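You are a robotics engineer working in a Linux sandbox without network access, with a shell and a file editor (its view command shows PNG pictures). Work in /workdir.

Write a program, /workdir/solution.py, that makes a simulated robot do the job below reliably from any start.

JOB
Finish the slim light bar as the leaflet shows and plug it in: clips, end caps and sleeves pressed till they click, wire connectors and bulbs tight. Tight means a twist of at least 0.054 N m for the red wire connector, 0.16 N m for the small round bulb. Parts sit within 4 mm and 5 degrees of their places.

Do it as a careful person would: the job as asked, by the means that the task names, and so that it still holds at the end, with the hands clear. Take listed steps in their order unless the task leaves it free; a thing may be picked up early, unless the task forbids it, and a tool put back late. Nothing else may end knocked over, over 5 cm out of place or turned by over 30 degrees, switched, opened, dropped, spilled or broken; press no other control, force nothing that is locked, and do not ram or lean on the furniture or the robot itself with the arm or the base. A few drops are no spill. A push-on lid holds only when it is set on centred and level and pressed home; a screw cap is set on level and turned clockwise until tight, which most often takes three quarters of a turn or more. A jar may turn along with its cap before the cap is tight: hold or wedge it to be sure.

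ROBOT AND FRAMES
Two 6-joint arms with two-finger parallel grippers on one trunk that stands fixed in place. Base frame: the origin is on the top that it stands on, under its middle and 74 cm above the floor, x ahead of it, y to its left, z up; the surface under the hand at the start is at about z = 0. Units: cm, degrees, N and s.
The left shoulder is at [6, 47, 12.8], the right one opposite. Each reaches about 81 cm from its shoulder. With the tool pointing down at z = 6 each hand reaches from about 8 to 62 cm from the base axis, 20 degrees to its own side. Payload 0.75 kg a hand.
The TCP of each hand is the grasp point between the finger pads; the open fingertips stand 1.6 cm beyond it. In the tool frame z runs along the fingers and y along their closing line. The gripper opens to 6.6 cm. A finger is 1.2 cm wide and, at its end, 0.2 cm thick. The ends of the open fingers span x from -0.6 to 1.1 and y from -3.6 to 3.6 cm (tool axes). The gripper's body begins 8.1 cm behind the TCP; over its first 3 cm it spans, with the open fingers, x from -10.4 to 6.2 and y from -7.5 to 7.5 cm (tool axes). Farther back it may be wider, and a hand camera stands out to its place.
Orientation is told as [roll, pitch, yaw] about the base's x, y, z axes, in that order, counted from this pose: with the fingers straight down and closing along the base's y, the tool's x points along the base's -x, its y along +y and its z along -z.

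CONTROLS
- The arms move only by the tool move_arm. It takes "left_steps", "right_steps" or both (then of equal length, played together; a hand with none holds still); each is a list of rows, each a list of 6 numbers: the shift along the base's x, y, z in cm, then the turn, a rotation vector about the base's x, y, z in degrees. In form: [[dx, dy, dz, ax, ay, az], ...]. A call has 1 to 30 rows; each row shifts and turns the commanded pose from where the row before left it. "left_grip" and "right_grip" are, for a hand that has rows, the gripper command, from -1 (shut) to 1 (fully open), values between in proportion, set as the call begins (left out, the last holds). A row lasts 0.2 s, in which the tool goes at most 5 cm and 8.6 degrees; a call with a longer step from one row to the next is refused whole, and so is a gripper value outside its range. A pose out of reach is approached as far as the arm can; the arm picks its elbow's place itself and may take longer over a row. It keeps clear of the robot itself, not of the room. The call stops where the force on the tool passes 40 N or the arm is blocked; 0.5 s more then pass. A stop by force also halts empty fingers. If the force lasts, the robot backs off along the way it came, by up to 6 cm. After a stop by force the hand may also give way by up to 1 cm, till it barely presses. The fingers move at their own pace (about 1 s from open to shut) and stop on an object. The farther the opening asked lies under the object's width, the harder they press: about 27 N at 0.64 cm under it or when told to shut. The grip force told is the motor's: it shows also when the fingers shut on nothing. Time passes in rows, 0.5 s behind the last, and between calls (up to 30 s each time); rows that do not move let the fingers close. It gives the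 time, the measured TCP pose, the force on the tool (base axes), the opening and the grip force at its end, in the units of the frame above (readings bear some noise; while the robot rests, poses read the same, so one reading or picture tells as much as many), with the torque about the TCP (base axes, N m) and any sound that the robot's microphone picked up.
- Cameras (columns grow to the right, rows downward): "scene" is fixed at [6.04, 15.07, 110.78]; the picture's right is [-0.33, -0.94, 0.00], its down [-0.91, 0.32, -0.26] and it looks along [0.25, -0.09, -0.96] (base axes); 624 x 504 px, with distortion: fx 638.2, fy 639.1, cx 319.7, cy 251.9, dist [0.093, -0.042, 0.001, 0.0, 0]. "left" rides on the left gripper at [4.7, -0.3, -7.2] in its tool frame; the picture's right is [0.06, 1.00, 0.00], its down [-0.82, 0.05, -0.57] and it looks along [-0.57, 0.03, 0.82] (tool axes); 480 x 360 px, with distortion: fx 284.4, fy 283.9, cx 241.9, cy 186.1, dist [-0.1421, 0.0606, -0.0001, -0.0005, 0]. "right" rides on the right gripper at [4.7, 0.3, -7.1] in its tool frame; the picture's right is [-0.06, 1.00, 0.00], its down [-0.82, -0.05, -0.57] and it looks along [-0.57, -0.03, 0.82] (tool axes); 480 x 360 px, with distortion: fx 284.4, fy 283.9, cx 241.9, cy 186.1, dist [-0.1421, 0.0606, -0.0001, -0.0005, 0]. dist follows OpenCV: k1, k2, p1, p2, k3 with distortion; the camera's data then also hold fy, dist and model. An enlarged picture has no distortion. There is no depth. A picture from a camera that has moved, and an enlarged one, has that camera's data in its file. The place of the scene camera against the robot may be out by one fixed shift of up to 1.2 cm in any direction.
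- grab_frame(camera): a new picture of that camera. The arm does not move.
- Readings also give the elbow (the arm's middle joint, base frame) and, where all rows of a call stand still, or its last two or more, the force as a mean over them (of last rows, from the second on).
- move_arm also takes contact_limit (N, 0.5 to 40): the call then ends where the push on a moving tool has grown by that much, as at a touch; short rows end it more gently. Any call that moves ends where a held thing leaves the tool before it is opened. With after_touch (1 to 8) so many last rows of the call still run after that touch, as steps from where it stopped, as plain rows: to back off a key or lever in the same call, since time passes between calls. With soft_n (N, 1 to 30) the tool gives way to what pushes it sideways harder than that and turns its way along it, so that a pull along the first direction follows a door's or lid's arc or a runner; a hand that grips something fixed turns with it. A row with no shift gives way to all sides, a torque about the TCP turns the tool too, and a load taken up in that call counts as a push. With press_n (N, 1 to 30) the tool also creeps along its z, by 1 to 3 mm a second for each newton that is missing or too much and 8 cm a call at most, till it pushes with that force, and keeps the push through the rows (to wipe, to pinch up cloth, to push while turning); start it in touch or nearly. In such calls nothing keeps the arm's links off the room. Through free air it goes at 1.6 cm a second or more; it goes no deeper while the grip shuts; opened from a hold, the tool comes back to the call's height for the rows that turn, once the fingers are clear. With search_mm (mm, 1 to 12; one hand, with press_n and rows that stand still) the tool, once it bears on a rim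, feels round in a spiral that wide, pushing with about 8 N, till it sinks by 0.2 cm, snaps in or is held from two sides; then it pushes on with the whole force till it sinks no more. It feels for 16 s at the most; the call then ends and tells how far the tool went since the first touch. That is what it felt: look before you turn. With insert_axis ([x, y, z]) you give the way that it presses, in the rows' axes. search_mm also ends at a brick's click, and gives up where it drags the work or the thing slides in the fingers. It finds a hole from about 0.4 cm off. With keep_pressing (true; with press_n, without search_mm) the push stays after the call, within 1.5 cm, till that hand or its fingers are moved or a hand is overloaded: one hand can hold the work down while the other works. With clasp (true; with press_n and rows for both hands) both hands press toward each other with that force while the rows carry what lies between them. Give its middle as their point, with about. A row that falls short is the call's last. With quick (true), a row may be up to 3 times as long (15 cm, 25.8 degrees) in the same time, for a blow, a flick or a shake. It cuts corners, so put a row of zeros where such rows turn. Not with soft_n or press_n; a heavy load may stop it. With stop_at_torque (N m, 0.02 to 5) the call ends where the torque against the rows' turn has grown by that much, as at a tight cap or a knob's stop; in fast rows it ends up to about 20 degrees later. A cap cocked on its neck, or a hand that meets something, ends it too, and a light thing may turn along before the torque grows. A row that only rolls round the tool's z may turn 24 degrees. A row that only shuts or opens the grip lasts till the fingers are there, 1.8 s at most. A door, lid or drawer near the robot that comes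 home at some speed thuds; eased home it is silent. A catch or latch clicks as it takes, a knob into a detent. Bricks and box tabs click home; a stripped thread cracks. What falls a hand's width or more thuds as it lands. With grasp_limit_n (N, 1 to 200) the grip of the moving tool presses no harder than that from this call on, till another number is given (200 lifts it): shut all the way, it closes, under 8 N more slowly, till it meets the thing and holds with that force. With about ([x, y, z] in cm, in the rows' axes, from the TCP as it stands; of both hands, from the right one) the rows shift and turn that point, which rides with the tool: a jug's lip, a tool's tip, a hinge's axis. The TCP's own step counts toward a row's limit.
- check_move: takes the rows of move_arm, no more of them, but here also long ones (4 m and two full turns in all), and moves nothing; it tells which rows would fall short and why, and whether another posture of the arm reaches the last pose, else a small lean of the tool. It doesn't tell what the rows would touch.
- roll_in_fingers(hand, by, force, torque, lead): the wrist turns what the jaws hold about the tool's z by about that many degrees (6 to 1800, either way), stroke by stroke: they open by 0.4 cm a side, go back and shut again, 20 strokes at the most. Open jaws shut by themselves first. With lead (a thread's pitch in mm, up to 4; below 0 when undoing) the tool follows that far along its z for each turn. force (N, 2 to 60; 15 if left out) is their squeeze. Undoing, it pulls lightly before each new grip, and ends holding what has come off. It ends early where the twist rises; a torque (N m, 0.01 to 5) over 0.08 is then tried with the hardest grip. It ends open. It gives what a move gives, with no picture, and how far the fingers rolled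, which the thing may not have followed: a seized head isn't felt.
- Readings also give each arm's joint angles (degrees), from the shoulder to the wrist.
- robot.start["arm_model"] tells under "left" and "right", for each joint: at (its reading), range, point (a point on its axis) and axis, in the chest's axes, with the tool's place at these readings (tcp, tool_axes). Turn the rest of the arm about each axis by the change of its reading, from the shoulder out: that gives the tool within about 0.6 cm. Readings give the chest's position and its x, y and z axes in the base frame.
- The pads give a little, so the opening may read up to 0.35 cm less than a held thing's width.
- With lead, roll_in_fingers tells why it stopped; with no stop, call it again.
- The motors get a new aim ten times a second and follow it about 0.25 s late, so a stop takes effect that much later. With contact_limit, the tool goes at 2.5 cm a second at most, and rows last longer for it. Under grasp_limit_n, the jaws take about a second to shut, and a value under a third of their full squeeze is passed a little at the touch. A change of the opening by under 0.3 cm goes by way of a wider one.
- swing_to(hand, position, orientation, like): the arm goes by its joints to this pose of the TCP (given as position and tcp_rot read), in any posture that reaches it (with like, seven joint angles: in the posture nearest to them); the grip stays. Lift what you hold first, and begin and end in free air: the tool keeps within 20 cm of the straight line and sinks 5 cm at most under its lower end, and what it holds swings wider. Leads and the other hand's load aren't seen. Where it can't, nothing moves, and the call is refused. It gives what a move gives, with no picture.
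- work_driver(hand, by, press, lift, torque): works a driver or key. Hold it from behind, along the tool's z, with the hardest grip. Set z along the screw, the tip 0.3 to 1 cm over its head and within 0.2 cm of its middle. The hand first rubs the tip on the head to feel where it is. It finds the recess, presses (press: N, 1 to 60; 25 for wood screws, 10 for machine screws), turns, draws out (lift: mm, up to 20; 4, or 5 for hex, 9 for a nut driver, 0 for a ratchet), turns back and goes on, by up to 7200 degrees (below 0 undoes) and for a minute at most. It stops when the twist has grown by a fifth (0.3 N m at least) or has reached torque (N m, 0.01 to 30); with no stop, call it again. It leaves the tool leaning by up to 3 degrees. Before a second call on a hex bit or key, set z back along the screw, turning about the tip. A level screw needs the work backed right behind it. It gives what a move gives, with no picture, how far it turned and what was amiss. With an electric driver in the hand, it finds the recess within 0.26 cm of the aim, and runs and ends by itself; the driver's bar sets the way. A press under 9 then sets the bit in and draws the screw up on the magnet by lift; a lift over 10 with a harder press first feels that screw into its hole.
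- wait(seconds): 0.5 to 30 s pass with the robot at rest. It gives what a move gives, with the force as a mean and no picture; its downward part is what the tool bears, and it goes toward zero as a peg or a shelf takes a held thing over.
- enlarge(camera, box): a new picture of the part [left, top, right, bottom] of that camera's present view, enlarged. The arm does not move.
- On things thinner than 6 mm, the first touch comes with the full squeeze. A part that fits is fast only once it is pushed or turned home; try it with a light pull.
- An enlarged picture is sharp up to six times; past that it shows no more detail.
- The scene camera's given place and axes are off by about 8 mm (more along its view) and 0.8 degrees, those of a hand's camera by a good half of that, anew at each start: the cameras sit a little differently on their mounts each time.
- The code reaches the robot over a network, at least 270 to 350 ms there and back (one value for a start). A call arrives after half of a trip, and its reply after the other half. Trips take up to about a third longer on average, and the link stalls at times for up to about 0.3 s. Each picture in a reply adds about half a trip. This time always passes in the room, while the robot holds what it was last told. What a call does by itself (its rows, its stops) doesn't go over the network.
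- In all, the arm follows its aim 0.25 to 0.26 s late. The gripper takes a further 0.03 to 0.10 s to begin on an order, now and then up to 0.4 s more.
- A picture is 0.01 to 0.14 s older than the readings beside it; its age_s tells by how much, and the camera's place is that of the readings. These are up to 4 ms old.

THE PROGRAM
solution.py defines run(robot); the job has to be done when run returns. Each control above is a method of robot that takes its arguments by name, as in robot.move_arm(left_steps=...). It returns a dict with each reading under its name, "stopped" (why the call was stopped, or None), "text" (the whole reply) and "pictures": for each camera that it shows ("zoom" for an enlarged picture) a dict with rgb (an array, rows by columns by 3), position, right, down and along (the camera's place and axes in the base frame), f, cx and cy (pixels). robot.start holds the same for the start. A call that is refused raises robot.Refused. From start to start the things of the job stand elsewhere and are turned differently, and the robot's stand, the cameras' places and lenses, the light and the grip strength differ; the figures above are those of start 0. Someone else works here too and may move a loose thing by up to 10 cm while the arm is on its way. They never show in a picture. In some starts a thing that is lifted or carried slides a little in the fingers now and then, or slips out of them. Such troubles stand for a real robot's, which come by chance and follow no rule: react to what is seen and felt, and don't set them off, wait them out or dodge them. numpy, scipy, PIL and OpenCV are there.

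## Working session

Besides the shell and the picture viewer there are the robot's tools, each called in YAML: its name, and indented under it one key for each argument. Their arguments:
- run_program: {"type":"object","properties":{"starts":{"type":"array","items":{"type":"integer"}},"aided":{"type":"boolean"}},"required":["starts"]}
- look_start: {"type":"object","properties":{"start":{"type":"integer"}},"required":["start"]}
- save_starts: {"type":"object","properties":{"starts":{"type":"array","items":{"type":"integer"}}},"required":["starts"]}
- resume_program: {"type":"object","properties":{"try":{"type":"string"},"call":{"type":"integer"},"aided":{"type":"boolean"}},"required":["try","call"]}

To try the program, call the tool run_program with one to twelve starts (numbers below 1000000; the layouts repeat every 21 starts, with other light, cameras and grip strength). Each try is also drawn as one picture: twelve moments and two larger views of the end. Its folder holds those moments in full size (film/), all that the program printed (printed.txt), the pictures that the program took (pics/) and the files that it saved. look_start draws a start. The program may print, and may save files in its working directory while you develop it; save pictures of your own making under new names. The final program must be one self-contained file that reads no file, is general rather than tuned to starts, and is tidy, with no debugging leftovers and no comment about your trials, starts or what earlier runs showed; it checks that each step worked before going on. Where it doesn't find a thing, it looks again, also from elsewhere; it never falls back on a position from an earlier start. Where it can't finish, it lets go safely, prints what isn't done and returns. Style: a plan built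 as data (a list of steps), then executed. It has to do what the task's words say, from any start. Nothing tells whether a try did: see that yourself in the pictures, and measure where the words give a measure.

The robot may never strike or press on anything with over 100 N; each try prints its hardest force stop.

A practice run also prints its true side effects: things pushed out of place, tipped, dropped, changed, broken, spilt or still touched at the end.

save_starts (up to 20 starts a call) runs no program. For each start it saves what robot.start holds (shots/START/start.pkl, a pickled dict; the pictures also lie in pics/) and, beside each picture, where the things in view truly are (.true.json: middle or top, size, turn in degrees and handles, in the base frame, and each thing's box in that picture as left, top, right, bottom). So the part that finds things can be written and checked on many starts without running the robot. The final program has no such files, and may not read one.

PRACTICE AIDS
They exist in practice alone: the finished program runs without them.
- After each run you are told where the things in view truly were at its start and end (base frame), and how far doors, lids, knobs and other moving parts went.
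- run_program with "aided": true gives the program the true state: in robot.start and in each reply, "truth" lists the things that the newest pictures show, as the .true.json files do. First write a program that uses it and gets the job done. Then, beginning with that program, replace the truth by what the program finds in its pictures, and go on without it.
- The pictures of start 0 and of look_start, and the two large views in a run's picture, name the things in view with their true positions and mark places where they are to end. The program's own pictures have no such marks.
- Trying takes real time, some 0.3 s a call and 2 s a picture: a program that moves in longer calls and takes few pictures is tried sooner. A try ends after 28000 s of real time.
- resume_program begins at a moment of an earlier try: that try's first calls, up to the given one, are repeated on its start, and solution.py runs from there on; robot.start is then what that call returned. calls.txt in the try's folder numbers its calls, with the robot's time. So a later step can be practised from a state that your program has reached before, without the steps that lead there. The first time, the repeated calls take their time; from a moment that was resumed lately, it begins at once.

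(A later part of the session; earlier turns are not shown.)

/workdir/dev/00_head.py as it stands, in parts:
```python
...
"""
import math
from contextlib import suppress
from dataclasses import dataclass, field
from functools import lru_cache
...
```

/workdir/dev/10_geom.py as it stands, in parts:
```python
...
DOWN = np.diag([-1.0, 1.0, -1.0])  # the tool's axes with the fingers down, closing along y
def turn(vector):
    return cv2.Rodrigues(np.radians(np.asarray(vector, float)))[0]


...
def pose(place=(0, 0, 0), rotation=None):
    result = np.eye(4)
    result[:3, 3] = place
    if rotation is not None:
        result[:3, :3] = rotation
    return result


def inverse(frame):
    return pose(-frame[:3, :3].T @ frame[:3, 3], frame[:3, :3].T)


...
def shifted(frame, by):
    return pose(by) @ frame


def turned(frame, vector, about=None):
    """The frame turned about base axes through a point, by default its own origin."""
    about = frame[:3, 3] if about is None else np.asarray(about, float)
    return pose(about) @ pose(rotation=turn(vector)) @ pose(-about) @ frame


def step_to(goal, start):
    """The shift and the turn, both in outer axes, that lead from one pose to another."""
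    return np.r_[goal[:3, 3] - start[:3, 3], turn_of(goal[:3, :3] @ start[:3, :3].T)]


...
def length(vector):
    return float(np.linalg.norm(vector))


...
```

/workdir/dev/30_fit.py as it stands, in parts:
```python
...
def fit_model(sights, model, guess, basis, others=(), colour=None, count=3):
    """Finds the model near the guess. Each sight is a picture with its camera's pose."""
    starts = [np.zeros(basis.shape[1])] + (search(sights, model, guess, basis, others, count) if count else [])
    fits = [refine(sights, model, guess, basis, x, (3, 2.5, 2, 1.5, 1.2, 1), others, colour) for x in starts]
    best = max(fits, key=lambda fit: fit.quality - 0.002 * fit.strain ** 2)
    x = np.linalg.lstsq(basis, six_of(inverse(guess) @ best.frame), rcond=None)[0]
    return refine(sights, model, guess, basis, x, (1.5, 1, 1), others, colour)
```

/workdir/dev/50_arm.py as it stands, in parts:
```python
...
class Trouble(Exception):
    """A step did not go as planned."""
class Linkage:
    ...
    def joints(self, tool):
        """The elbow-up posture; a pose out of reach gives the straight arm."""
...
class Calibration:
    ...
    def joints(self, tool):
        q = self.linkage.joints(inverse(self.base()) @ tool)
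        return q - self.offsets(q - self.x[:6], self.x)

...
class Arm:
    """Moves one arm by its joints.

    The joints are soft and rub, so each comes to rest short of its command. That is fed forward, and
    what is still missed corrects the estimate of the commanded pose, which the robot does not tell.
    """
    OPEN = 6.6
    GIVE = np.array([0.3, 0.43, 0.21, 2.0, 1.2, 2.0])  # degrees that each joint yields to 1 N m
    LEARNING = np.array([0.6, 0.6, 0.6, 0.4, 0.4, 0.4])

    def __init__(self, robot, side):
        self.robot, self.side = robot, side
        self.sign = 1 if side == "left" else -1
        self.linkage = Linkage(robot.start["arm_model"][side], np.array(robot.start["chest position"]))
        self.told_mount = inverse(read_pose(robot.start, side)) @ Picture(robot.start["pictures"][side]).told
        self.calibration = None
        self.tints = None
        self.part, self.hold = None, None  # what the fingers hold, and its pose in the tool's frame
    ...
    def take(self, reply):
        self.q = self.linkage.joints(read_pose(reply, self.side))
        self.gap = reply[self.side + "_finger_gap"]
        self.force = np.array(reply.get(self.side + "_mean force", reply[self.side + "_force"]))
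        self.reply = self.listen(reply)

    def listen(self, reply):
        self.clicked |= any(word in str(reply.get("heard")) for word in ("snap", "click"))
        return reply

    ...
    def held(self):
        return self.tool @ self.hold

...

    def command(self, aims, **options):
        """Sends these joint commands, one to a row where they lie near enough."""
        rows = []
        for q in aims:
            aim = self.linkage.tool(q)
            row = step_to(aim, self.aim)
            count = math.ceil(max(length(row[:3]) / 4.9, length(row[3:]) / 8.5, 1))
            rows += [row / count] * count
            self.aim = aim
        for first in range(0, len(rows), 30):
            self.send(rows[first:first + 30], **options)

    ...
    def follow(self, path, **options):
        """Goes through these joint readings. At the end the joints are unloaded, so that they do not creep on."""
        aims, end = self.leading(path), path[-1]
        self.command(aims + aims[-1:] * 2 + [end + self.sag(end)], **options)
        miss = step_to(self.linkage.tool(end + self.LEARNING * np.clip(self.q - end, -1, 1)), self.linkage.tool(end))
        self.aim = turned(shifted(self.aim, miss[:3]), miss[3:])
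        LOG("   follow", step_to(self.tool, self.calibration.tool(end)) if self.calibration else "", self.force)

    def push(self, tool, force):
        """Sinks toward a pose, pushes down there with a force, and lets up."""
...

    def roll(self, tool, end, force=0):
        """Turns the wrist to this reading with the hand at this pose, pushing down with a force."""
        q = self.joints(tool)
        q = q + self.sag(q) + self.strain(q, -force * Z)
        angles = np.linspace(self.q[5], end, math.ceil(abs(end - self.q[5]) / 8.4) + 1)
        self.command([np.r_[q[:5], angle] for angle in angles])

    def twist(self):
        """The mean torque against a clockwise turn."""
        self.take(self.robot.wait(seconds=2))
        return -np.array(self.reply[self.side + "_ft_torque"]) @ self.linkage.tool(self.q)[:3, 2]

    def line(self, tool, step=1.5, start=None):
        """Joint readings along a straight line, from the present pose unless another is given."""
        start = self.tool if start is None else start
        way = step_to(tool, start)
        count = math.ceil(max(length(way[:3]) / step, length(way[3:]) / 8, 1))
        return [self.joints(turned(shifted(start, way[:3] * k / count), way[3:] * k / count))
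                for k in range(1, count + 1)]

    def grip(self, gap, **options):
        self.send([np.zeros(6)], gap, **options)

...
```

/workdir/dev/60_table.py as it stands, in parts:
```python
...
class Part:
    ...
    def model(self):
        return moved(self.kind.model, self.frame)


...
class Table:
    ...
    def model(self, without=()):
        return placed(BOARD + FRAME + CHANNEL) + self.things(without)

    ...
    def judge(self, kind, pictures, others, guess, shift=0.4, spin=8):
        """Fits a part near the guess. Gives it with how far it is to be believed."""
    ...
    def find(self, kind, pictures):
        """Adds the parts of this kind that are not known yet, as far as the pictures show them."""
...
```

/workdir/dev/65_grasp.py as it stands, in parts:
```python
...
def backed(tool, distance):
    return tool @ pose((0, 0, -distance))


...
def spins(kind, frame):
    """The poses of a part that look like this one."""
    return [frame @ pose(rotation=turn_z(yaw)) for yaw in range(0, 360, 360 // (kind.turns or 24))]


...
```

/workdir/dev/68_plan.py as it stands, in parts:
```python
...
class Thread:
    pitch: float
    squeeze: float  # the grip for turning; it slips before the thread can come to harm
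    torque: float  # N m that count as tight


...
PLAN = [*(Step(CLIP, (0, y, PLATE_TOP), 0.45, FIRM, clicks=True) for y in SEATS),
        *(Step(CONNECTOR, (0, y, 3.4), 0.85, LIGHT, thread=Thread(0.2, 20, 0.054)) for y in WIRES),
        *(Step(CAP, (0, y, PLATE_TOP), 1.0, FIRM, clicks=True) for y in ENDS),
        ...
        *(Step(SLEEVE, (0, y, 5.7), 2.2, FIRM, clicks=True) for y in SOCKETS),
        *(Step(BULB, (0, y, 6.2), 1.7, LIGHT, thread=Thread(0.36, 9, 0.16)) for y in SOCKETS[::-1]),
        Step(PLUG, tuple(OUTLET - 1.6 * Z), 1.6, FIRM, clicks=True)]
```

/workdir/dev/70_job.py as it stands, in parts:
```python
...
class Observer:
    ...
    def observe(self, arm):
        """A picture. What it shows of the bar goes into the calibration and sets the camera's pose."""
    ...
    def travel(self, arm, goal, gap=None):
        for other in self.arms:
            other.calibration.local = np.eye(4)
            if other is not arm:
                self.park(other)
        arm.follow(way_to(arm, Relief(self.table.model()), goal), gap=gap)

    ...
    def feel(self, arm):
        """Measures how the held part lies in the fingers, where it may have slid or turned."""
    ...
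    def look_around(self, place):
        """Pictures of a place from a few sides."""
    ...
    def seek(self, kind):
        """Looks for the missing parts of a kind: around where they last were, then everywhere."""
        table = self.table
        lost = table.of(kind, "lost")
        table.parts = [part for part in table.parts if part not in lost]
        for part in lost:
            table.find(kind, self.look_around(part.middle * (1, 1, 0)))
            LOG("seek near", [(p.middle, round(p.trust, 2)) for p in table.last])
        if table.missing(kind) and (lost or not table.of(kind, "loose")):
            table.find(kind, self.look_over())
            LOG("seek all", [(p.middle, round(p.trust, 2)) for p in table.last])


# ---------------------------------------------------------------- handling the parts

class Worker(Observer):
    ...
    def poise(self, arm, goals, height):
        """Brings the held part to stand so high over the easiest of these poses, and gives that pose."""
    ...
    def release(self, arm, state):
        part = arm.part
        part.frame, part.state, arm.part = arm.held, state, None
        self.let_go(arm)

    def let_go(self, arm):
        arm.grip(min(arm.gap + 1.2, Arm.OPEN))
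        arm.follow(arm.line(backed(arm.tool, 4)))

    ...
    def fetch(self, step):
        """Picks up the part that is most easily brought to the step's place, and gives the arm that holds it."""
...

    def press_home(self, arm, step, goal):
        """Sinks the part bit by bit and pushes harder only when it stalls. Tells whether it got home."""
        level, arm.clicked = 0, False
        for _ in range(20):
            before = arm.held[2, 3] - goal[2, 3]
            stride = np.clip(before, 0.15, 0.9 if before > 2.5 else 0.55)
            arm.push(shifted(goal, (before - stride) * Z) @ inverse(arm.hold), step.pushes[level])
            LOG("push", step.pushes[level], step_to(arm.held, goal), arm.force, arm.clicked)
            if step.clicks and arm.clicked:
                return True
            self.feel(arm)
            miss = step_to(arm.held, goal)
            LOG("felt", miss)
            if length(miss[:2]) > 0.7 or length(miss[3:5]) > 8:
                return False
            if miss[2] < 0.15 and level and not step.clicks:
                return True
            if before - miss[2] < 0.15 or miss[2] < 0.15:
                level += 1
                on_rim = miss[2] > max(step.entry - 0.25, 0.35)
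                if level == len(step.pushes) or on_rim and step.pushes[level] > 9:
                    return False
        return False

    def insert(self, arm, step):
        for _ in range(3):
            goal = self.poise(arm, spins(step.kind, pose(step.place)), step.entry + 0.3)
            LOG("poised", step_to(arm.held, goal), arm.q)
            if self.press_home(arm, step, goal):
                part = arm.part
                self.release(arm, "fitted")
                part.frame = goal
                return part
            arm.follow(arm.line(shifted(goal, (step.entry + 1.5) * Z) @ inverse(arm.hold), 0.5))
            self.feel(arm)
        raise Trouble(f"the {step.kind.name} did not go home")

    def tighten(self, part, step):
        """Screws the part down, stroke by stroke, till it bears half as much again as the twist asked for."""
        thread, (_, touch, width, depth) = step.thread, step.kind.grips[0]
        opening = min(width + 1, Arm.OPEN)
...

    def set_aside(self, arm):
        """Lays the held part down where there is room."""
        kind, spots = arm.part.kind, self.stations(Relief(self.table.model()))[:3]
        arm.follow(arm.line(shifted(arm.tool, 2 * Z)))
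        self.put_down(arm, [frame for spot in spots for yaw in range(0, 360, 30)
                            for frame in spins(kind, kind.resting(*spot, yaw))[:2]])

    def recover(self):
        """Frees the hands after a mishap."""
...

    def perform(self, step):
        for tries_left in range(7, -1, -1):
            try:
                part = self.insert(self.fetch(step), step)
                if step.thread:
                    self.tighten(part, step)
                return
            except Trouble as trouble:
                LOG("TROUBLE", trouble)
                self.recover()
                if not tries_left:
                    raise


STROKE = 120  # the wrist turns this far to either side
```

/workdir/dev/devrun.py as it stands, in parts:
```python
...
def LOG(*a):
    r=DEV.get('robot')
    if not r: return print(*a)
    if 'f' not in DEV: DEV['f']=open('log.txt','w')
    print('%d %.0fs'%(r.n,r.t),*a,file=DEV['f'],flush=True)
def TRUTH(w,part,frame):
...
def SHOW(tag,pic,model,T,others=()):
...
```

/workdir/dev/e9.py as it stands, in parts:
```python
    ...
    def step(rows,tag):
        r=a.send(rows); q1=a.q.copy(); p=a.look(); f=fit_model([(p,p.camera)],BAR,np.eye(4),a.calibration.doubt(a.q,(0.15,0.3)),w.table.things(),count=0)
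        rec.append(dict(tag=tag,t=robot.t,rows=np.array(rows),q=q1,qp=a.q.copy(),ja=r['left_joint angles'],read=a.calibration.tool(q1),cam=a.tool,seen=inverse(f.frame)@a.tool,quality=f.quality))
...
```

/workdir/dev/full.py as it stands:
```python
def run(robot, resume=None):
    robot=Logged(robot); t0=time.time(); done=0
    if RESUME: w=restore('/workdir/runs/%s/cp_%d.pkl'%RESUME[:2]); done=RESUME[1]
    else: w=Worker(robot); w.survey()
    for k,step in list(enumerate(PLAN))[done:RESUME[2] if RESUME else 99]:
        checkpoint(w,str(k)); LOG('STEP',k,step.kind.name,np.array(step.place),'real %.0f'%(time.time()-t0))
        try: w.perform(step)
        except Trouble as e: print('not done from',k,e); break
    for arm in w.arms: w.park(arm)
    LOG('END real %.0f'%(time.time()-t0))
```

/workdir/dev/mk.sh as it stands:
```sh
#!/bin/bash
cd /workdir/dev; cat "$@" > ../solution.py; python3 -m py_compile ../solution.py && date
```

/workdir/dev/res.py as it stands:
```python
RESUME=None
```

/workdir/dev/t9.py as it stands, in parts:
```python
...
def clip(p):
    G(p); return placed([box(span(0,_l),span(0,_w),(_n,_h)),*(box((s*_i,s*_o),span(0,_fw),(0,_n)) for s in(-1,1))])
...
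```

```bash
cd /workdir/dev; python3 - <<'E'
import re
def sub(f,a,b):
    s=open(f).read(); assert s.count(a)==1,(f,a,s.count(a)); open(f,'w').write(s.replace(a,b))
sub('50_arm.py','''        self.clicked |= any(word in str(reply.get("heard")) for word in ("snap", "click"))
        return reply''','''        for sound in re.findall("snap|click|pop", str(reply.get("heard"))):
            self.clicked = sound != "pop"
        return reply''')
sub('00_head.py','import math\n','import math\nimport re\n')
sub('50_arm.py','''    def command(self, aims, **options):
        """Sends these joint commands, one to a row where they lie near enough."""
        rows = []
''','''    def command(self, aims, **options):
        """Sends these joint commands, one to a row where they lie near enough."""
        rows, pace = [], 3 if options.get("quick") else 1
''')
sub('50_arm.py','length(row[3:]) / 8.5, 1))\n            rows','length(row[3:]) / 8.5 / pace, 1))\n            rows')
sub('50_arm.py','''    def roll(self, tool, end, force=0):''','''    def roll(self, tool, end, force=0, quick=False):''')
sub('50_arm.py','''math.ceil(abs(end - self.q[5]) / 8.4) + 1)
        self.command([np.r_[q[:5], angle] for angle in angles])

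    def twist(self):
        """The mean torque against a clockwise turn."""
        self.take(self.robot.wait(seconds=2))
''','''math.ceil(abs(end - self.q[5]) / (24 if quick else 8.4)) + 1)
        self.command([np.r_[q[:5], angle] for angle in angles], quick=quick)

    def twist(self):
        """The torque against a clockwise turn, with the wrist's own friction in it."""
''')
sub('50_arm.py','''    OPEN = 6.6
''','''    OPEN = 6.6
    STROKE = 150  # the wrist rolls this far to either side
    FRICTION = 0.055  # N m that it takes to roll the empty hand
''')
sub('68_plan.py','''    pitch: float
''','''    pitch: float
    run: float  # degrees that it takes, about, to screw it down
''')
sub('68_plan.py','Thread(0.2, 20, 0.054)','Thread(0.2, 735, 20, 0.054)')
sub('68_plan.py','Thread(0.36, 9, 0.16)','Thread(0.36, 715, 9, 0.16)')
s=open('70_job.py').read()
a=s.index('    def press_home'); b=s.index('    def set_aside')
s=s[:a]+'''    def press_home(self, arm, step, goal):
        """Sinks the part bit by bit and pushes harder only when it stalls. Tells whether it got home."""
        level, arm.clicked = 0, False
        for _ in range(20):
            before = arm.held[2, 3] - goal[2, 3]
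            stride = np.clip(before, 0.15, 0.9 if before > 2.5 else 0.55)
            arm.push(shifted(goal, (before - stride) * Z) @ inverse(arm.hold), step.pushes[level])
            LOG("push", step.pushes[level], step_to(arm.held, goal), arm.force, arm.clicked)
            if step.clicks and arm.clicked:
                return True
            self.feel(arm)
            miss = step_to(arm.held, goal)
            LOG("felt", miss)
            if length(miss[:2]) > 0.7 or length(miss[3:5]) > 8:
                return False
            if miss[2] < 0.15 * level and not step.clicks:
                return True
            if before - miss[2] < 0.15 or miss[2] < 0.15:
                level += 1
                on_rim = miss[2] > max(step.entry - 0.25, 0.35)
                if level == len(step.pushes) or on_rim and step.pushes[level] > 9:
                    return False
        return False

    def insert(self, arm, step):
        for _ in range(3):
            goal = self.poise(arm, spins(step.kind, pose(step.place)), step.entry + 0.3)
            LOG("poised", step_to(arm.held, goal), arm.q)
            if self.press_home(arm, step, goal):
                part = arm.part
                self.release(arm, "loose")
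                if step.clicks and not arm.clicked:
                    raise Trouble(f"the {step.kind.name} sprang out again")
                part.frame, part.state = goal, "fitted"
                return part
            arm.follow(arm.line(shifted(goal, (step.entry + 1.5) * Z) @ inverse(arm.hold), 0.5))
            self.feel(arm)
        raise Trouble(f"the {step.kind.name} did not go home")

    def gauge(self, arm, part, step):
        """How far a threaded part has sunk below its place. If it is not seen there, it is lost."""
        picture, start = self.observe(arm), pose(step.place)
        fit = fit_model([(picture, picture.camera)], part.kind.model, shifted(start, -step.thread.pitch * Z),
                        np.diag([0.03, 0.03, 0.4, 0.5, 0.5, 0.01]), self.table.model([part]), count=1)
        LOG("   gauge %.2f/%.0f/%.1f" % (fit.quality, fit.support, fit.strain), step_to(fit.frame, start), TRUTH(self, part, fit.frame))
        SHOW("gauge", picture, part.kind.model, inverse(picture.camera) @ fit.frame)
        if fit.quality < 0.3:
            part.state = "lost"
            raise Trouble(f"the {part.kind.name} is not at its place")
        return start[2, 3] - fit.frame[2, 3]

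    def tighten(self, part, step, fresh):
        """Screws a part down: a fresh one in long strokes, then in nudges till it bears the twist asked for."""
        thread, (_, touch, width, depth) = step.thread, step.kind.grips[0]
        opening = min(width + 1, Arm.OPEN)

        def grasp_pose(arm, angle):
            tool = pose(step.place + touch + (depth - thread.pitch * np.clip(angle / 360, 0, 2)) * Z, DOWN)
            return turned(tool, Z * (arm.joints(tool)[5] + Arm.STROKE))
        arm = min(self.arms, key=lambda arm: max(65 - arm.joints(grasp_pose(arm, 0))[2], 0)
                  + length(arm.tool[:3, 3] - step.place) / 20)
        self.travel(arm, backed(grasp_pose(arm, 0), 4.5), opening)
        sunk = self.gauge(arm, part, step)
        angle, run = (0, thread.run) if fresh else (360 * sunk / thread.pitch, 0)
        arm.follow(arm.line(backed(grasp_pose(arm, angle), 2.8), 0.5))
        self.observe(arm)
        twists = [0, 0]
        for stroke in range(7):
            if stroke:
                arm.grip(opening)
                arm.roll(grasp_pose(arm, angle), -Arm.STROKE, quick=True)
            arm.follow(arm.line(grasp_pose(arm, angle), 0.5))
            arm.grip(0, grasp_limit_n=thread.squeeze)
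            LOG("grip", arm.gap, arm.reply[arm.side + "_grasp_force"], step_to(arm.tool, grasp_pose(arm, angle))[:3], TRUTH(self, part, part.frame))
            firm = arm.gap
            if abs(firm - width) > 0.4:
                break
            while arm.q[5] < Arm.STROKE - 12 and arm.gap > firm - 0.17:
                by = min(max(run - angle, 12), Arm.STROKE - arm.q[5])
                angle += by
                arm.roll(grasp_pose(arm, angle), arm.q[5] + by, 7)
                twists.append(arm.twist() - Arm.FRICTION if angle > run - 1 else 0)
                LOG("   twist", round(angle), round(arm.twist(), 3), arm.gap, step_to(arm.tool, grasp_pose(arm, angle))[:3], TRUTH(self, part, part.frame))
                if np.mean(twists[-3:]) > thread.torque and angle > run + 20:
                    self.let_go(arm)
                    if self.gauge(arm, part, step) < thread.pitch:
                        raise Trouble(f"the {step.kind.name} jammed before it was down")
                    part.frame = pose(np.subtract(step.place, 2 * thread.pitch * Z))
                    return
        raise Trouble(f"the {step.kind.name} did not get tight")

'''+s[b:]
a=s.index('    def perform')
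s=s[:a]+'''    def perform(self, step):
        part = None
        for tries_left in range(5, -1, -1):
            try:
                fresh = not part or part.state != "fitted"
                if fresh:
                    part = self.insert(self.fetch(step), step)
                if step.thread:
                    self.tighten(part, step, fresh)
                return
            except Trouble as trouble:
                LOG("TROUBLE", trouble)
                self.recover()
                if not tries_left:
                    raise
'''
s=s.replace('''        for part in lost:
            table.find(kind, self.look_around(part.middle * (1, 1, 0)))
''','''        for part in lost:
            pictures = self.look_around(part.middle * (1, 1, 0))
            seen = table.judge(kind, pictures, table.model()[1:], part.frame)
            LOG("seek there", seen.middle, seen.trust)
            if seen.trust > 0.55:
                table.parts.append(seen)
            else:
                table.find(kind, pictures)
''').replace('''            LOG("seek near", [(p.middle, round(p.trust, 2)) for p in table.last])''','''                LOG("seek near", [(p.middle, round(p.trust, 2)) for p in table.last])''')
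open('70_job.py','w').write(s)
E
cat ../runs/033_start0/log.txt | grep ">>" | cut -c1-200 | awk '{$1="";$2="";print}' | sort | uniq -c | sort -rn | head -20; ./mk.sh [0-9]*.py devrun.py res.py full.py
```

```text
      6   >> move_arm {'heard': 'snap'}
      3   >> move_arm {'heard': 'pop'}
      1   >> move_arm {'stopped': 'stopped in row 11 (right hand): the force on the tool passed its limit at 42 N (the readings are from after the stop); the commanded pose is now the measured o
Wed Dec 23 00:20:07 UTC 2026
```

```bash
cd /workdir/dev; echo "RESUME=('033_start0',2,4)" > res.py; ./mk.sh [0-9]*.py devrun.py res.py full.py
```

```text
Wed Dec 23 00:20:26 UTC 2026
```

resume_program:
  try: "033_start0"
  call: 97
  aided: true

```text
start 0: the program ran to its end; ended at 850 s after 225 calls; force stops 0; side effects: none; picture: runs/035_start0/film.png
truly, at the start (base frame, cm): brass cover middle [22.2, 0.8, 2.2], turned 91.0 degrees; yellow cord clip middle [18.5, 34.2, 1.0], turned 158.0 degrees; red wire connector middle [15.9, 13.4, 1.2], turned -175.0 degrees; black end cap middle [42.7, 33.4, 2.7], turned 101.0 degrees; yellow cord clip middle [30.3, 26.0, 1.9], turned -90.0 degrees; red wire connector middle [29.8, 23.0, 2.1], turned 94.0 degrees; brass sleeve middle [48.2, -7.4, 2.0], turned -109.0 degrees; small round bulb middle [43.3, 40.5, 4.0], turned -109.0 degrees; brass sleeve middle [45.8, -15.2, 2.0], turned -90.0 degrees; small round bulb middle [48.0, 23.2, 4.9], turned -160.0 degrees; brass sleeve middle [45.8, -23.5, 2.0], turned -90.0 degrees; small round bulb middle [46.7, 14.3, 4.9], turned 106.0 degrees; brass sleeve middle [45.8, -31.8, 2.0], turned -90.0 degrees; small round bulb middle [49.2, 5.2, 4.9], turned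 -11.0 degrees; light bar plug middle [23.6, -32.9, 1.7], turned 180.0 degrees; light bar kit board middle [36.3, -3.5, 1.2], turned -90.0 degrees
truly, at the end (base frame, cm): brass cover middle [22.2, 0.8, 2.2], turned 91.0 degrees; yellow cord clip middle [35.8, -1.5, 3.3], turned -90.0 degrees; red wire connector middle [35.8, -13.0, 4.6], turned -115.0 degrees; black end cap middle [42.7, 33.4, 2.7], turned 101.0 degrees; yellow cord clip middle [35.8, -22.7, 3.3], turned 90.0 degrees; red wire connector middle [35.8, 10.0, 4.2], turned 40.0 degrees; black end cap middle [50.4, -37.6, 2.7], turned 65.0 degrees; brass sleeve middle [48.2, -7.4, 2.0], turned -109.0 degrees; small round bulb middle [43.3, 40.5, 4.0], turned -109.0 degrees; brass sleeve middle [45.8, -15.2, 2.0], turned -90.0 degrees; small round bulb middle [48.0, 23.2, 4.9], turned -160.0 degrees; brass sleeve middle [45.8, -23.5, 2.0], turned -90.0 degrees; small round bulb middle [46.7, 14.3, 4.9], turned 106.0 degrees; brass sleeve middle [45.8, -31.8, 2.0], turned -90.0 degrees; small round bulb middle [49.2, 5.2, 4.9], turned -11.0 degrees; light bar plug middle [23.6, -32.9, 1.7], turned 180.0 degrees
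not done from 3 no connector was found
```

```bash
cd /workdir/dev; grep -E "STEP|TROUBLE|route|END|seek|twist|grip |gauge|felt|>>" ../runs/035_start0/log.txt | cut -c1-200; cat ../runs/035_start0/printed.txt
```

```text
97 0s STEP 2 connector [ 0.  11.5  3.4] real 0
97 0s route connector [-6.   24.48  2.01] L0(0)
115 297s felt [ 0.09 -0.03  0.57 -0.12 -0.06 -0.01]
117 300s felt [-0.02  0.02  0.05 -0.36 -0.14 -0.07]
119 303s felt [ 0.03  0.    0.05 -0.27 -0.02 -0.05]
124 317s    gauge 0.75/30/0.8 [ 0.02  0.    0.01 -0.04  0.06 -0.  ] true-est [-0.02 -0.   -0.01] yaw 52.0/-0.0 tilt 0.0/0.1
128 326s grip 1.3 18.0 [ 0.02 -0.01 -0.06] true-est [0. 0. 0.] yaw 55.0/-60.0 tilt 0.0/0.0
130 335s    twist 300 -0.016 1.3 [ 0.03 -0.02 -0.11] true-est [ 0.   0.  -0.1] yaw 116.0/-60.0 tilt 0.0/0.0
134 344s grip 1.22 18.2 [-0.01 -0.05 -0.03] true-est [ 0.   0.  -0.1] yaw 120.0/-60.0 tilt 0.0/0.0
136 353s    twist 600 0.033 1.22 [ 0.04 -0.02 -0.06] true-est [ 0.   0.  -0.3] yaw -179.0/-60.0 tilt 0.0/0.0
140 363s grip 1.31 15.6 [-0.02  0.04 -0.02] true-est [ 0.   0.  -0.3] yaw -178.0/-60.0 tilt 0.0/0.0
141 367s    twist 735 0.103 1.31 [-0.    0.   -0.01] true-est [ 0.   0.  -0.4] yaw 48.0/-60.0 tilt 0.0/0.0
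142 369s    twist 747 0.129 1.32 [-0.    0.   -0.02] true-est [ 0.   0.  -0.4] yaw 39.0/-60.0 tilt 0.0/0.0
143 370s    twist 759 0.088 1.32 [-0.02  0.01 -0.05] true-est [ 0.   0.  -0.4] yaw 39.0/-60.0 tilt 0.0/0.0
144 372s    twist 771 0.048 1.25 [-0.04  0.04 -0.11] true-est [ 0.   0.  -0.4] yaw 40.0/-60.0 tilt 0.0/0.0
145 373s    twist 783 0.206 1.24 [-0.05  0.09 -0.12] true-est [ 0.   0.  -0.4] yaw 39.0/-60.0 tilt 0.0/0.0
148 377s    gauge 0.79/35/0.5 [ 0.    0.   -0.39  0.01 -0.06 -0.  ] true-est [-0.   -0.   -0.01] yaw 40.0/-0.0 tilt 0.0/0.1
148 377s STEP 3 connector [  0.  -11.5   3.4] real 126
148 377s route connector [-19.97  14.81   1.09] R20d(5)
168 425s felt [ 0.01 -0.08  0.46 -0.32  0.22 -0.38]
170 429s felt [-0.08  0.1   0.06 -5.21  0.19  0.18]
172 432s TROUBLE the connector is not seen in the fingers
181 453s seek there [ -0.62 -11.57   6.31] -0.0046721035514603725
181 453s seek near []
208 525s seek all []
208 525s TROUBLE no connector was found
236 603s seek all []
236 603s TROUBLE no connector was found
264 682s seek all []
264 682s TROUBLE no connector was found
292 760s seek all []
292 760s TROUBLE no connector was found
320 838s seek all []
320 838s TROUBLE no connector was found
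322 850s END real 430
not done from 3 no connector was found
```

```bash
cd /workdir/dev; sed -n '/STEP 3/,/seek near/p' ../runs/035_start0/log.txt | cut -c1-200; ls ../runs/035_start0/ov | sed -n 20,60p | tr '\n' ' '; cat sh.py
```

```text
148 377s STEP 3 connector [  0.  -11.5   3.4] real 126
148 377s route connector [-19.97  14.81   1.09] R20d(5)
149 385s    follow [ 0.09 -0.01  0.1   0.16  0.08  0.19] [ 1.4 -1.7  0.5]
151 393s    follow [ 0.24  0.13  0.03 -0.09 -0.4   0.32] [ 1.3 14.3  1.7]
152 393s    bar 0.79/306/1.6 [-0.06 -0.04  0.05  0.35  0.22 -0.05]
152 393s    sight 0.74 [ 0.12  0.05  0.   -0.04  0.03 -0.  ] true-est [-0.04  0.04 -0.01] yaw -175.0/30.0 tilt 0.0/0.1
153 397s    follow [-0.06 -0.05 -0.13 -0.12 -0.36  0.15] [ 0.  17.7  0.8]
154 397s    bar 0.76/309/0.9 [ 0.08  0.01  0.05  0.06  0.06 -0.  ]
154 397s    sight 0.75 [ 0.04  0.02  0.01  0.06  0.11 -0.  ] true-est [-0.08  0.03 -0.02] yaw -175.0/30.0 tilt 0.0/0.1
155 400s    follow [ 0.05  0.04  0.19  0.31 -0.41  0.16] [-0.4  1.  -1.1]
156 403s    follow [ 0.07  0.04 -0.03  0.05 -0.12  0.07] [ 1.2 14.3  0.1]
157 404s    gripped 1.23 27.0 [ 0.06 -0.03 -0.16 -0.08 -0.08  0.03]
158 406s    follow [-0.04 -0.1   0.04 -0.04  0.08  0.03] [ -0.8 -13.2  -4.2]
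159 406s    bar 0.78/130/0.4 [0.   0.02 0.01 0.   0.05 0.06]
159 406s    feel narrow 0.67 wide 0.74 [-0.06  0.    0.28  0.29  2.54 -0.1 ]
159 406s    feel 0.75/31/0.2 [-0.06 -0.    0.29  0.39  2.53 -0.14] true-est [-0.25 -0.15  0.18] yaw -174.0/30.1 tilt 2.0/2.8
159 406s poise 0.6 [  0.  -11.5   3.4   0.    0.   90. ]
161 416s    follow [-0.17  0.07 -0.05 -0.14  0.46 -0.34] [-1.6 -0.4 -1.4]
162 416s    bar 0.81/425/1.0 [ 0.   -0.04  0.05 -0.08 -0.02  0.06]
162 416s    feel 0.76/33/0.2 [ 0.01 -0.    0.    0.01  0.42  0.01] true-est [ 0.07 -0.13  0.16] yaw -114.0/89.7 tilt 4.0/0.8
163 419s    follow [-0.04  0.04 -0.05 -0.19  0.28 -0.1 ] [4.8 4.1 0.4]
164 419s    bar 0.74/415/0.7 [-0.02  0.01 -0.01 -0.06  0.13  0.02]
164 419s    feel 0.78/33/0.3 [-0.01  0.    0.02  0.01  0.26 -0.01] true-est [ 0.06 -0.16  0.13] yaw -114.0/89.9 tilt 4.0/0.6
165 422s    follow [-0.05 -0.   -0.04 -0.05  0.25 -0.06] [-0.2  1.6 -1.8]
166 422s    bar 0.70/400/0.8 [ 0.    0.02 -0.02  0.12 -0.05 -0.02]
166 422s    feel 0.77/33/0.2 [-0.01  0.01  0.01 -0.    0.09 -0.02] true-est [ 0.06 -0.13  0.21] yaw -114.0/89.9 tilt 4.0/0.2
166 422s poised [-0.06  0.03  1.09 -0.02  0.19 -0.06] [ 41.12  16.11 104.4   22.55  48.18 -62.19]
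167 425s push 0 [ 0.   -0.1   0.47 -0.05  0.09 -0.33] [5.3 3.5 0.7] False
168 425s    bar 0.63/360/0.5 [ 0.01  0.03 -0.    0.04 -0.03 -0.06]
168 425s    feel 0.73/25/0.3 [ 0.    0.01  0.   -0.15  0.32  0.05] true-est [ 0.09 -0.23  0.24] yaw -114.0/89.6 tilt 4.0/0.4
168 425s felt [ 0.01 -0.08  0.46 -0.32  0.22 -0.38]
169 429s push 0 [-0.02  0.01 -0.02 -0.05  0.09 -0.15] [ 3.8  3.8 -0.5] False
170 429s    bar 0.66/365/0.8 [ 0.    0.02  0.01 -0.08 -0.02 -0.1 ]
170 429s    feel narrow 0.61 wide 0.71 [-0.09  0.05 -0.03 -0.32  4.92 -0.19]
170 429s    feel 0.77/22/0.5 [-0.09  0.06 -0.03 -0.26  5.09 -0.33] true-est [ 0.07 -0.11  0.15] yaw -110.0/90.2 tilt 2.0/5.2
170 429s felt [-0.08  0.1   0.06 -5.21  0.19  0.18]
171 432s push 3 [-0.07  0.13 -0.07  0.31 -0.13  0.31] [-0.1  1.8 -1.8] False
172 432s    bar 0.64/406/0.3 [ 0.01 -0.01 -0.01 -0.03 -0.06 -0.01]
172 432s    feel narrow 0.00 wide 0.00 [0. 0. 0. 0. 0. 0.]
172 432s    feel 0.00/0/0.0 [0. 0. 0. 0. 0. 0.] true-est [ 0.07 -0.11  0.18] yaw -111.0/90.3 tilt 0.0/0.3
172 432s TROUBLE the connector is not seen in the fingers
173 436s    follow [-0.05 -0.14 -0.1  -0.1   0.23 -0.42] [ 3.3  1.9 -0.9]
173 436s poise inf [-25.04  -7.41   0.     0.     0.     0.  ]
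175 439s    follow [-0.03  0.09 -0.01  0.11  0.08 -0.11] [-0.5  0.4 -2.6]
176 444s    follow [ 0.05 -0.22 -0.03 -0.48  0.11  0.26] [-3.4 -3.7 -4. ]
177 444s    bar 0.81/845/0.9 [-0.02 -0.02  0.03  0.11  0.1   0.02]
178 449s    follow [-0.05 -0.07 -0.03 -0.39  0.15  0.34] [-2.4 -2.5 -2.5]
179 449s    bar 0.80/658/0.8 [-0.02  0.01  0.04  0.12 -0.    0.02]
180 453s    follow [ 0.2   0.01  0.04 -0.11 -0.32  0.32] [4.8 5.5 3.7]
181 453s    bar 0.84/600/0.6 [-0.01 -0.    0.03  0.08  0.01  0.06]
181 453s seek there [ -0.62 -11.57   6.31] -0.0046721035514603725
181 453s seek near []
124_gauge.jpg 126_bar.jpg 148_bar.jpg 148_gauge.jpg 152_bar.jpg 152_sight.jpg 154_bar.jpg 154_sight.jpg 159_bar.jpg 159_feel.jpg 162_bar.jpg 162_feel.jpg 164_bar.jpg 164_feel.jpg 166_bar.jpg 166_feel.jpg 168_bar.jpg 168_feel.jpg 170_bar.jpg 170_feel.jpg 172_bar.jpg 172_feel.jpg 177_bar.jpg 179_bar.jpg 181_bar.jpg 184_bar.jpg 186_bar.jpg 188_bar.jpg 190_bar.jpg 192_bar.jpg 194_bar.jpg 198_bar.jpg 200_bar.jpg 202_bar.jpg 204_bar.jpg 206_bar.jpg 208_bar.jpg 212_bar.jpg 214_bar.jpg 216_bar.jpg 218_bar.jpg # usage: sh.py run [n|list of picture numbers] : contact sheet of the program's pictures
import sys,glob,cv2,numpy as np,os
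from PIL import Image
d='/workdir/runs/'+sys.argv[1]+('/' if '/' in sys.argv[1] else '/pics/')
fs=sorted(glob.glob(d+'*.png')+glob.glob(d+'*.jpg'),key=lambda f:int(os.path.basename(f).split('_')[0]))
a=sys.argv[2:]
if len(a)==1 and a[0].startswith('-'): fs=fs[int(a[0]):]
elif a: fs=[f for f in fs if str(int(os.path.basename(f).split('_')[0])) in a]
n=len(fs); cols=1 if n==1 else 2 if n<=4 else 3 if n<=9 else 4
sc=min(1500/cols/480,2.2); ims=[]
for f in fs:
    im=np.array(Image.open(f).convert('RGB')); im=(255*(im/255)**0.8).astype(np.uint8); k=min(sc*480/im.shape[1],sc*360/im.shape[0]); im=cv2.resize(im,None,fx=k,fy=k,interpolation=cv2.INTER_CUBIC)
    cv2.putText(im,os.path.basename(f),(4,16),0,0.5,(255,255,0),1,cv2.LINE_AA); ims.append(im)
h=max(i.shape[0] for i in ims);w=max(i.shape[1] for i in ims);W=np.zeros((h*((n+cols-1)//cols),w*cols,3),np.uint8)
for k,i in enumerate(ims): W[k//cols*h:k//cols*h+i.shape[0],k%cols*w:k%cols*w+i.shape[1]]=i
Image.fromarray(W).save('/workdir/pics/a.png')
```

```bash
cd /workdir/dev; mkdir -p ../runs/tmp/ov; rm -f ../runs/tmp/ov/*; for k in 154_sight 159_feel 162_feel 166_feel 168_feel 170_feel 172_feel 172_bar 148_gauge; do cp ../runs/035_start0/ov/$k.jpg ../runs/tmp/ov/; done; python3 sh.py tmp/ov
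```

```text
(no output)
```

View /workdir/pics/a.png

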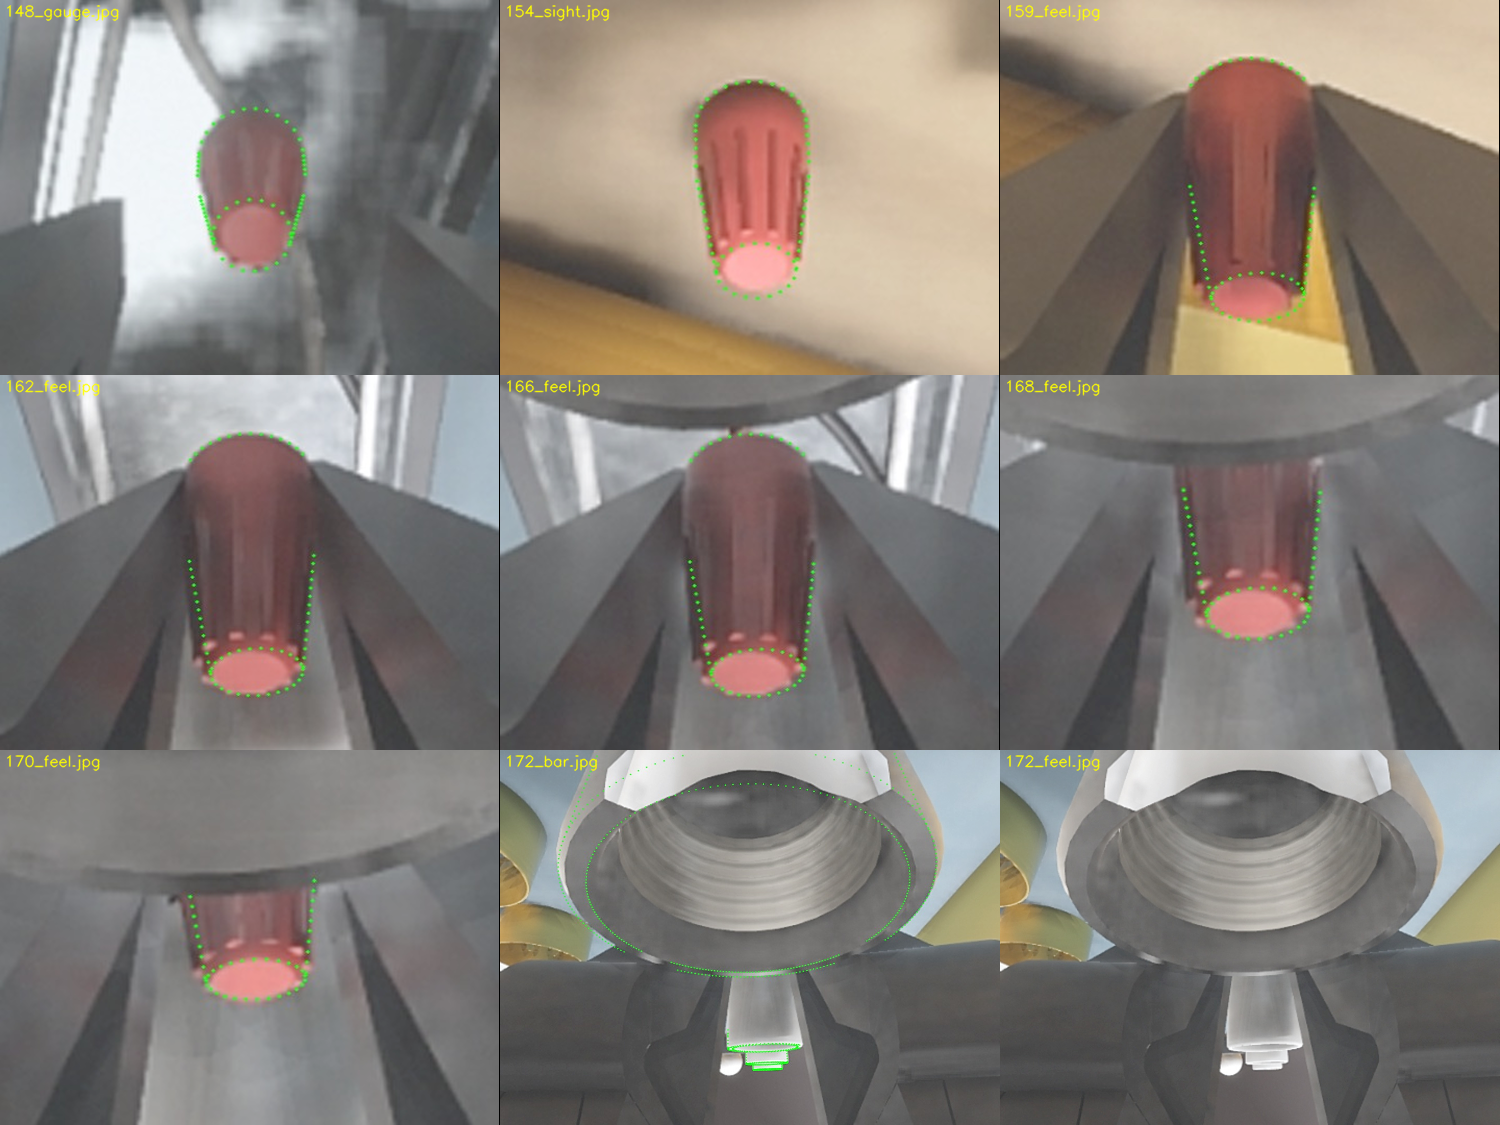

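```bash
cd /workdir/dev; for r in 033_start0 033_start2; do echo $r; awk '/STEP 2/,/STEP 4/' ../runs/$r/log.txt | grep -E "route|feel|gripped" | cut -c1-170; done | head -90
```

```text
033_start0
97 257s route connector [-6.   24.48  2.01] L0(0)
105 279s    gripped 1.2 27.9 [ 0.01 -0.04 -0.01  0.09  0.01 -0.11]
107 282s    feel narrow 0.62 wide 0.66 [ 0.05 -0.01 -0.12  0.04 -1.73 -0.1 ]
107 282s    feel 0.62/27/0.5 [ 0.01 -0.01  0.01  0.14 -0.76 -0.01] true-est [ 0.05  0.01 -0.  ] yaw 97.0/-15.0 tilt 1.0/0.8
109 288s    feel 0.60/26/0.4 [-0.02  0.01 -0.01  0.03 -0.57  0.03] true-est [0.02 0.06 0.01] yaw 37.0/-74.8 tilt 0.0/0.6
111 291s    feel 0.67/29/0.2 [ 0.    0.   -0.01  0.11 -0.06  0.02] true-est [-0.03  0.03 -0.  ] yaw 37.0/-74.8 tilt 1.0/0.3
113 294s    feel 0.66/28/0.1 [-0.01  0.    0.   -0.   -0.24  0.  ] true-est [-0.02  0.01  0.  ] yaw 37.0/-74.9 tilt 1.0/0.2
115 297s    feel 0.63/27/0.1 [ 0.    0.   -0.    0.    0.07  0.01] true-est [-0.05  0.05 -0.04] yaw 37.0/-74.9 tilt 1.0/0.2
117 300s    feel 0.69/30/0.4 [-0.04  0.   -0.01 -0.2  -0.53 -0.03] true-est [-0.07 -0.02 -0.05] yaw 37.0/-74.8 tilt 0.0/0.5
119 303s    feel 0.67/29/0.3 [-0.    0.    0.   -0.16 -0.35 -0.01] true-est [-0.06 -0.03 -0.06] yaw 37.0/-75.1 tilt 1.0/0.7
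196 495s route connector [-19.97  14.81   1.09] R20d(5)
205 522s    gripped 1.25 27.3 [0.03 0.01 0.   0.02 0.04 0.09]
207 524s    feel narrow 0.67 wide 0.72 [-0.01  0.02  0.21 -0.27  2.78  0.1 ]
207 524s    feel 0.67/31/0.5 [ 0.05  0.   -0.01 -0.23  0.81  0.08] true-est [-0.09 -0.05  0.04] yaw -174.0/29.9 tilt 2.0/1.0
210 534s    feel 0.66/30/0.2 [ 0.01  0.01  0.01 -0.06  0.13  0.03] true-est [ 0.02  0.01 -0.05] yaw -114.0/89.9 tilt 2.0/0.8
212 536s    feel 0.68/31/0.2 [-0.   -0.01  0.    0.01  0.11 -0.  ] true-est [ 0.    0.05 -0.07] yaw -114.0/89.8 tilt 2.0/0.3
214 540s    feel 0.67/31/0.1 [ 0.   -0.   -0.   -0.    0.09  0.  ] true-est [ 0.03  0.13 -0.09] yaw -114.0/90.0 tilt 2.0/0.3
216 543s    feel 0.71/27/0.9 [ 0.07  0.    0.04  0.13 -0.63 -0.05] true-est [0.01 0.13 0.04] yaw -114.0/90.0 tilt 2.0/0.7
218 546s    feel narrow 0.63 wide 0.78 [ 0.07  0.01 -0.25 -0.33 -3.72  0.11]
218 546s    feel 0.79/30/0.2 [ 0.08  0.01 -0.26 -0.38 -3.85  0.13] true-est [-0.01  0.35 -0.21] yaw -114.0/89.9 tilt 0.0/3.6
220 550s    feel narrow 0.70 wide 0.74 [ 0.04  0.   -0.07  0.18 -2.26  0.01]
220 550s    feel 0.70/30/0.6 [ 0.03 -0.    0.01  0.25 -0.77 -0.05] true-est [ 0.01  0.36 -0.21] yaw -114.0/89.6 tilt 1.0/0.8
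222 553s    feel 0.63/32/0.3 [ 0.01  0.01  0.   -0.3  -0.18  0.08] true-est [ 0.01  0.32 -0.21] yaw -111.0/90.1 tilt 1.0/0.3
224 556s    feel 0.65/31/1.3 [-0.13  0.    0.06 -0.24 -2.24  0.05] true-est [ 0.01  0.2  -0.17] yaw -112.0/89.8 tilt 1.0/1.8
226 560s    feel 0.64/32/0.2 [ 0.01 -0.   -0.    0.1   0.39 -0.02] true-est [ 0.06  0.27 -0.23] yaw -112.0/89.9 tilt 1.0/0.6
228 564s    feel 0.68/33/0.3 [ 0.01 -0.   -0.   -0.    0.5  -0.  ] true-est [ 0.09  0.19 -0.21] yaw -127.0/75.1 tilt 1.0/0.6
230 567s    feel 0.69/33/0.2 [-0.   -0.    0.01 -0.06  0.19 -0.01] true-est [ 0.07  0.18 -0.2 ] yaw -127.0/75.1 tilt 1.0/0.5
232 570s    feel 0.69/33/0.3 [-0.01  0.    0.03 -0.14  0.06  0.03] true-est [ 0.08  0.15 -0.24] yaw -127.0/74.9 tilt 0.0/0.4
234 573s    feel 0.66/31/0.3 [-0.01 -0.    0.03 -0.15 -0.13  0.02] true-est [ 0.01  0.18 -0.19] yaw -127.0/75.1 tilt 1.0/0.2
236 577s    feel 0.61/30/0.6 [ 0.07  0.   -0.01 -0.07  0.76  0.01] true-est [ 0.01  0.21 -0.2 ] yaw -127.0/74.8 tilt 1.0/1.0
238 580s    feel 0.64/31/0.1 [ 0.01  0.   -0.01 -0.08  0.15  0.02] true-est [ 0.02  0.13 -0.2 ] yaw -127.0/74.8 tilt 0.0/0.3
240 583s    feel 0.64/32/0.3 [ 0.02 -0.   -0.02 -0.15  0.4   0.01] true-est [ 0.04  0.23 -0.2 ] yaw -129.0/74.9 tilt 0.0/0.4
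242 586s    feel 0.63/32/0.3 [ 0.   -0.01 -0.01 -0.1   0.32 -0.01] true-est [ 0.03  0.23 -0.19] yaw -129.0/74.9 tilt 0.0/0.5
244 590s    feel 0.70/35/0.2 [-0.01  0.    0.02  0.03 -0.25  0.  ] true-est [ 0.01  0.21 -0.2 ] yaw -128.0/75.1 tilt 1.0/0.3
246 593s    feel 0.69/35/0.0 [-0.   -0.   -0.    0.01 -0.01 -0.01] true-est [ 0.06  0.24 -0.19] yaw -129.0/75.0 tilt 1.0/0.1
248 596s    feel 0.69/35/0.3 [-0.01 -0.    0.02 -0.06  0.08 -0.  ] true-est [ 0.07  0.15 -0.15] yaw -128.0/75.1 tilt 1.0/0.3
250 599s    feel 0.73/37/0.2 [-0.    0.    0.01 -0.09  0.1   0.02] true-est [ 0.09  0.13 -0.12] yaw -128.0/75.1 tilt 1.0/0.3
252 603s    feel 0.72/35/0.3 [-0.01  0.    0.03 -0.01 -0.15  0.  ] true-est [ 0.02  0.19 -0.14] yaw -129.0/74.8 tilt 1.0/0.2
254 606s    feel narrow 0.64 wide 0.79 [ 0.    0.    0.01 -0.21 -4.74  0.02]
254 606s    feel 0.79/39/0.1 [ 0.    0.    0.   -0.25 -4.81  0.03] true-est [ 0.02  0.25 -0.12] yaw -129.0/75.1 tilt 1.0/4.7
256 610s    feel 0.76/38/1.0 [-0.03 -0.    0.06 -0.43 -1.54  0.01] true-est [-0.01  0.2  -0.09] yaw -128.0/74.8 tilt 1.0/1.7
033_start2
89 237s route connector [ 9.21 32.83  2.  ] L0(0)
97 260s    gripped 1.2 33.1 [ 0.11 -0.08  0.1  -0.07 -0.18 -0.15]
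99 262s    feel narrow 0.68 wide 0.64 [ 0.08 -0.01 -0.04 -0.1   2.3  -0.13]
99 262s    feel 0.68/32/0.6 [ 0.05 -0.01  0.    0.11 -0.35 -0.02] true-est [-0.    0.05 -0.05] yaw -136.0/-29.9 tilt 0.0/0.5
101 267s    feel 0.65/30/0.4 [-0.03 -0.   -0.01 -0.01 -0.78 -0.  ] true-est [-0.03 -0.01  0.02] yaw 178.0/-74.8 tilt 0.0/0.6
103 270s    feel 0.69/32/0.2 [ 0.    0.    0.02 -0.12 -0.22 -0.  ] true-est [-0.01 -0.    0.01] yaw 178.0/-74.8 tilt 1.0/0.4
105 273s    feel 0.71/33/0.1 [ 0.   -0.   -0.   -0.06  0.05 -0.01] true-est [-0.03  0.01 -0.03] yaw 178.0/-75.2 tilt 1.0/0.1
107 277s    feel 0.66/31/0.1 [ 0.01  0.   -0.    0.02 -0.01  0.02] true-est [ 0.05 -0.06 -0.04] yaw 178.0/-74.9 tilt 1.0/0.1
109 280s    feel 0.70/32/0.4 [-0.   -0.01  0.02 -0.03 -0.61 -0.04] true-est [ 0.   -0.05 -0.03] yaw 174.0/-75.4 tilt 1.0/0.6
111 283s    feel 0.69/32/0.4 [-0.02 -0.   -0.01  0.02 -0.74 -0.  ] true-est [-0.   -0.02 -0.03] yaw 173.0/-74.8 tilt 0.0/0.7
134 337s route connector [-16.01  28.39   1.09] L0+R0(5)
141 358s    gripped 1.21 32.8 [ 0.06  0.17 -0.04 -0.03  0.04  0.12]
143 360s    feel narrow 0.61 wide 0.68 [ 0.05 -0.   -0.04  0.12 -2.61  0.  ]
143 360s    feel 0.69/34/0.1 [ 0.05 -0.   -0.05  0.17 -2.64  0.01] true-est [ 0.12 -0.02 -0.08] yaw -67.0/-0.0 tilt 1.0/2.8
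145 366s    feel 0.69/33/0.3 [-0.01  0.01  0.03  0.02 -0.41  0.03] true-est [ 0.04 -0.05 -0.02] yaw -142.0/-75.0 tilt 2.0/0.3
147 370s    feel 0.64/31/0.3 [-0.01 -0.    0.02  0.08 -0.33  0.01] true-est [ 0.03 -0.04 -0.  ] yaw -143.0/-75.0 tilt 3.0/0.1
149 373s    feel 0.61/28/0.2 [-0.01  0.    0.01  0.07 -0.27  0.02] true-est [ 0.01 -0.03  0.11] yaw -142.0/-75.0 tilt 3.0/0.1
152 380s route connector [-21.36   8.29   1.09] R0(0)
160 404s    gripped 1.26 33.4 [-0.01  0.02  0.11  0.19 -0.06  0.16]
162 406s    feel narrow 0.61 wide 0.65 [-0.1  -0.03  0.14  0.2  -1.   -0.23]
162 406s    feel 0.61/27/0.7 [-0.05 -0.02  0.03  0.2  -0.96 -0.06] true-est [-0.02  0.09  0.07] yaw -143.0/90.0 tilt 2.0/0.9
164 412s    feel 0.65/29/0.3 [-0.02 -0.    0.01 -0.17 -0.31 -0.03] true-est [-0.04  0.03  0.16] yaw -173.0/59.8 tilt 2.0/0.3
166 415s    feel 0.61/28/0.2 [-0.    0.01  0.01 -0.21  0.02 -0.  ] true-est [-0.04  0.04  0.15] yaw -173.0/60.1 tilt 2.0/0.4
168 418s    feel 0.62/28/0.2 [-0.    0.01  0.   -0.14  0.11  0.01] true-est [-0.04 -0.02  0.16] yaw -173.0/60.0 tilt 2.0/0.2
170 422s    feel 0.65/29/0.3 [ 0.01  0.01 -0.   -0.28 -0.17 -0.01] true-est [-0.03  0.04  0.15] yaw -173.0/59.8 tilt 3.0/0.2
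172 425s    feel 0.65/29/0.1 [-0.   -0.   -0.01  0.03 -0.05 -0.01] true-est [-0.11 -0.03  0.21] yaw -173.0/60.2 tilt 3.0/0.1
174 428s    feel 0.60/27/0.5 [-0.04  0.   -0.01  0.27 -0.3   0.05] true-est [-0.04 -0.05  0.17] yaw -177.0/60.0 tilt 1.0/0.3
```

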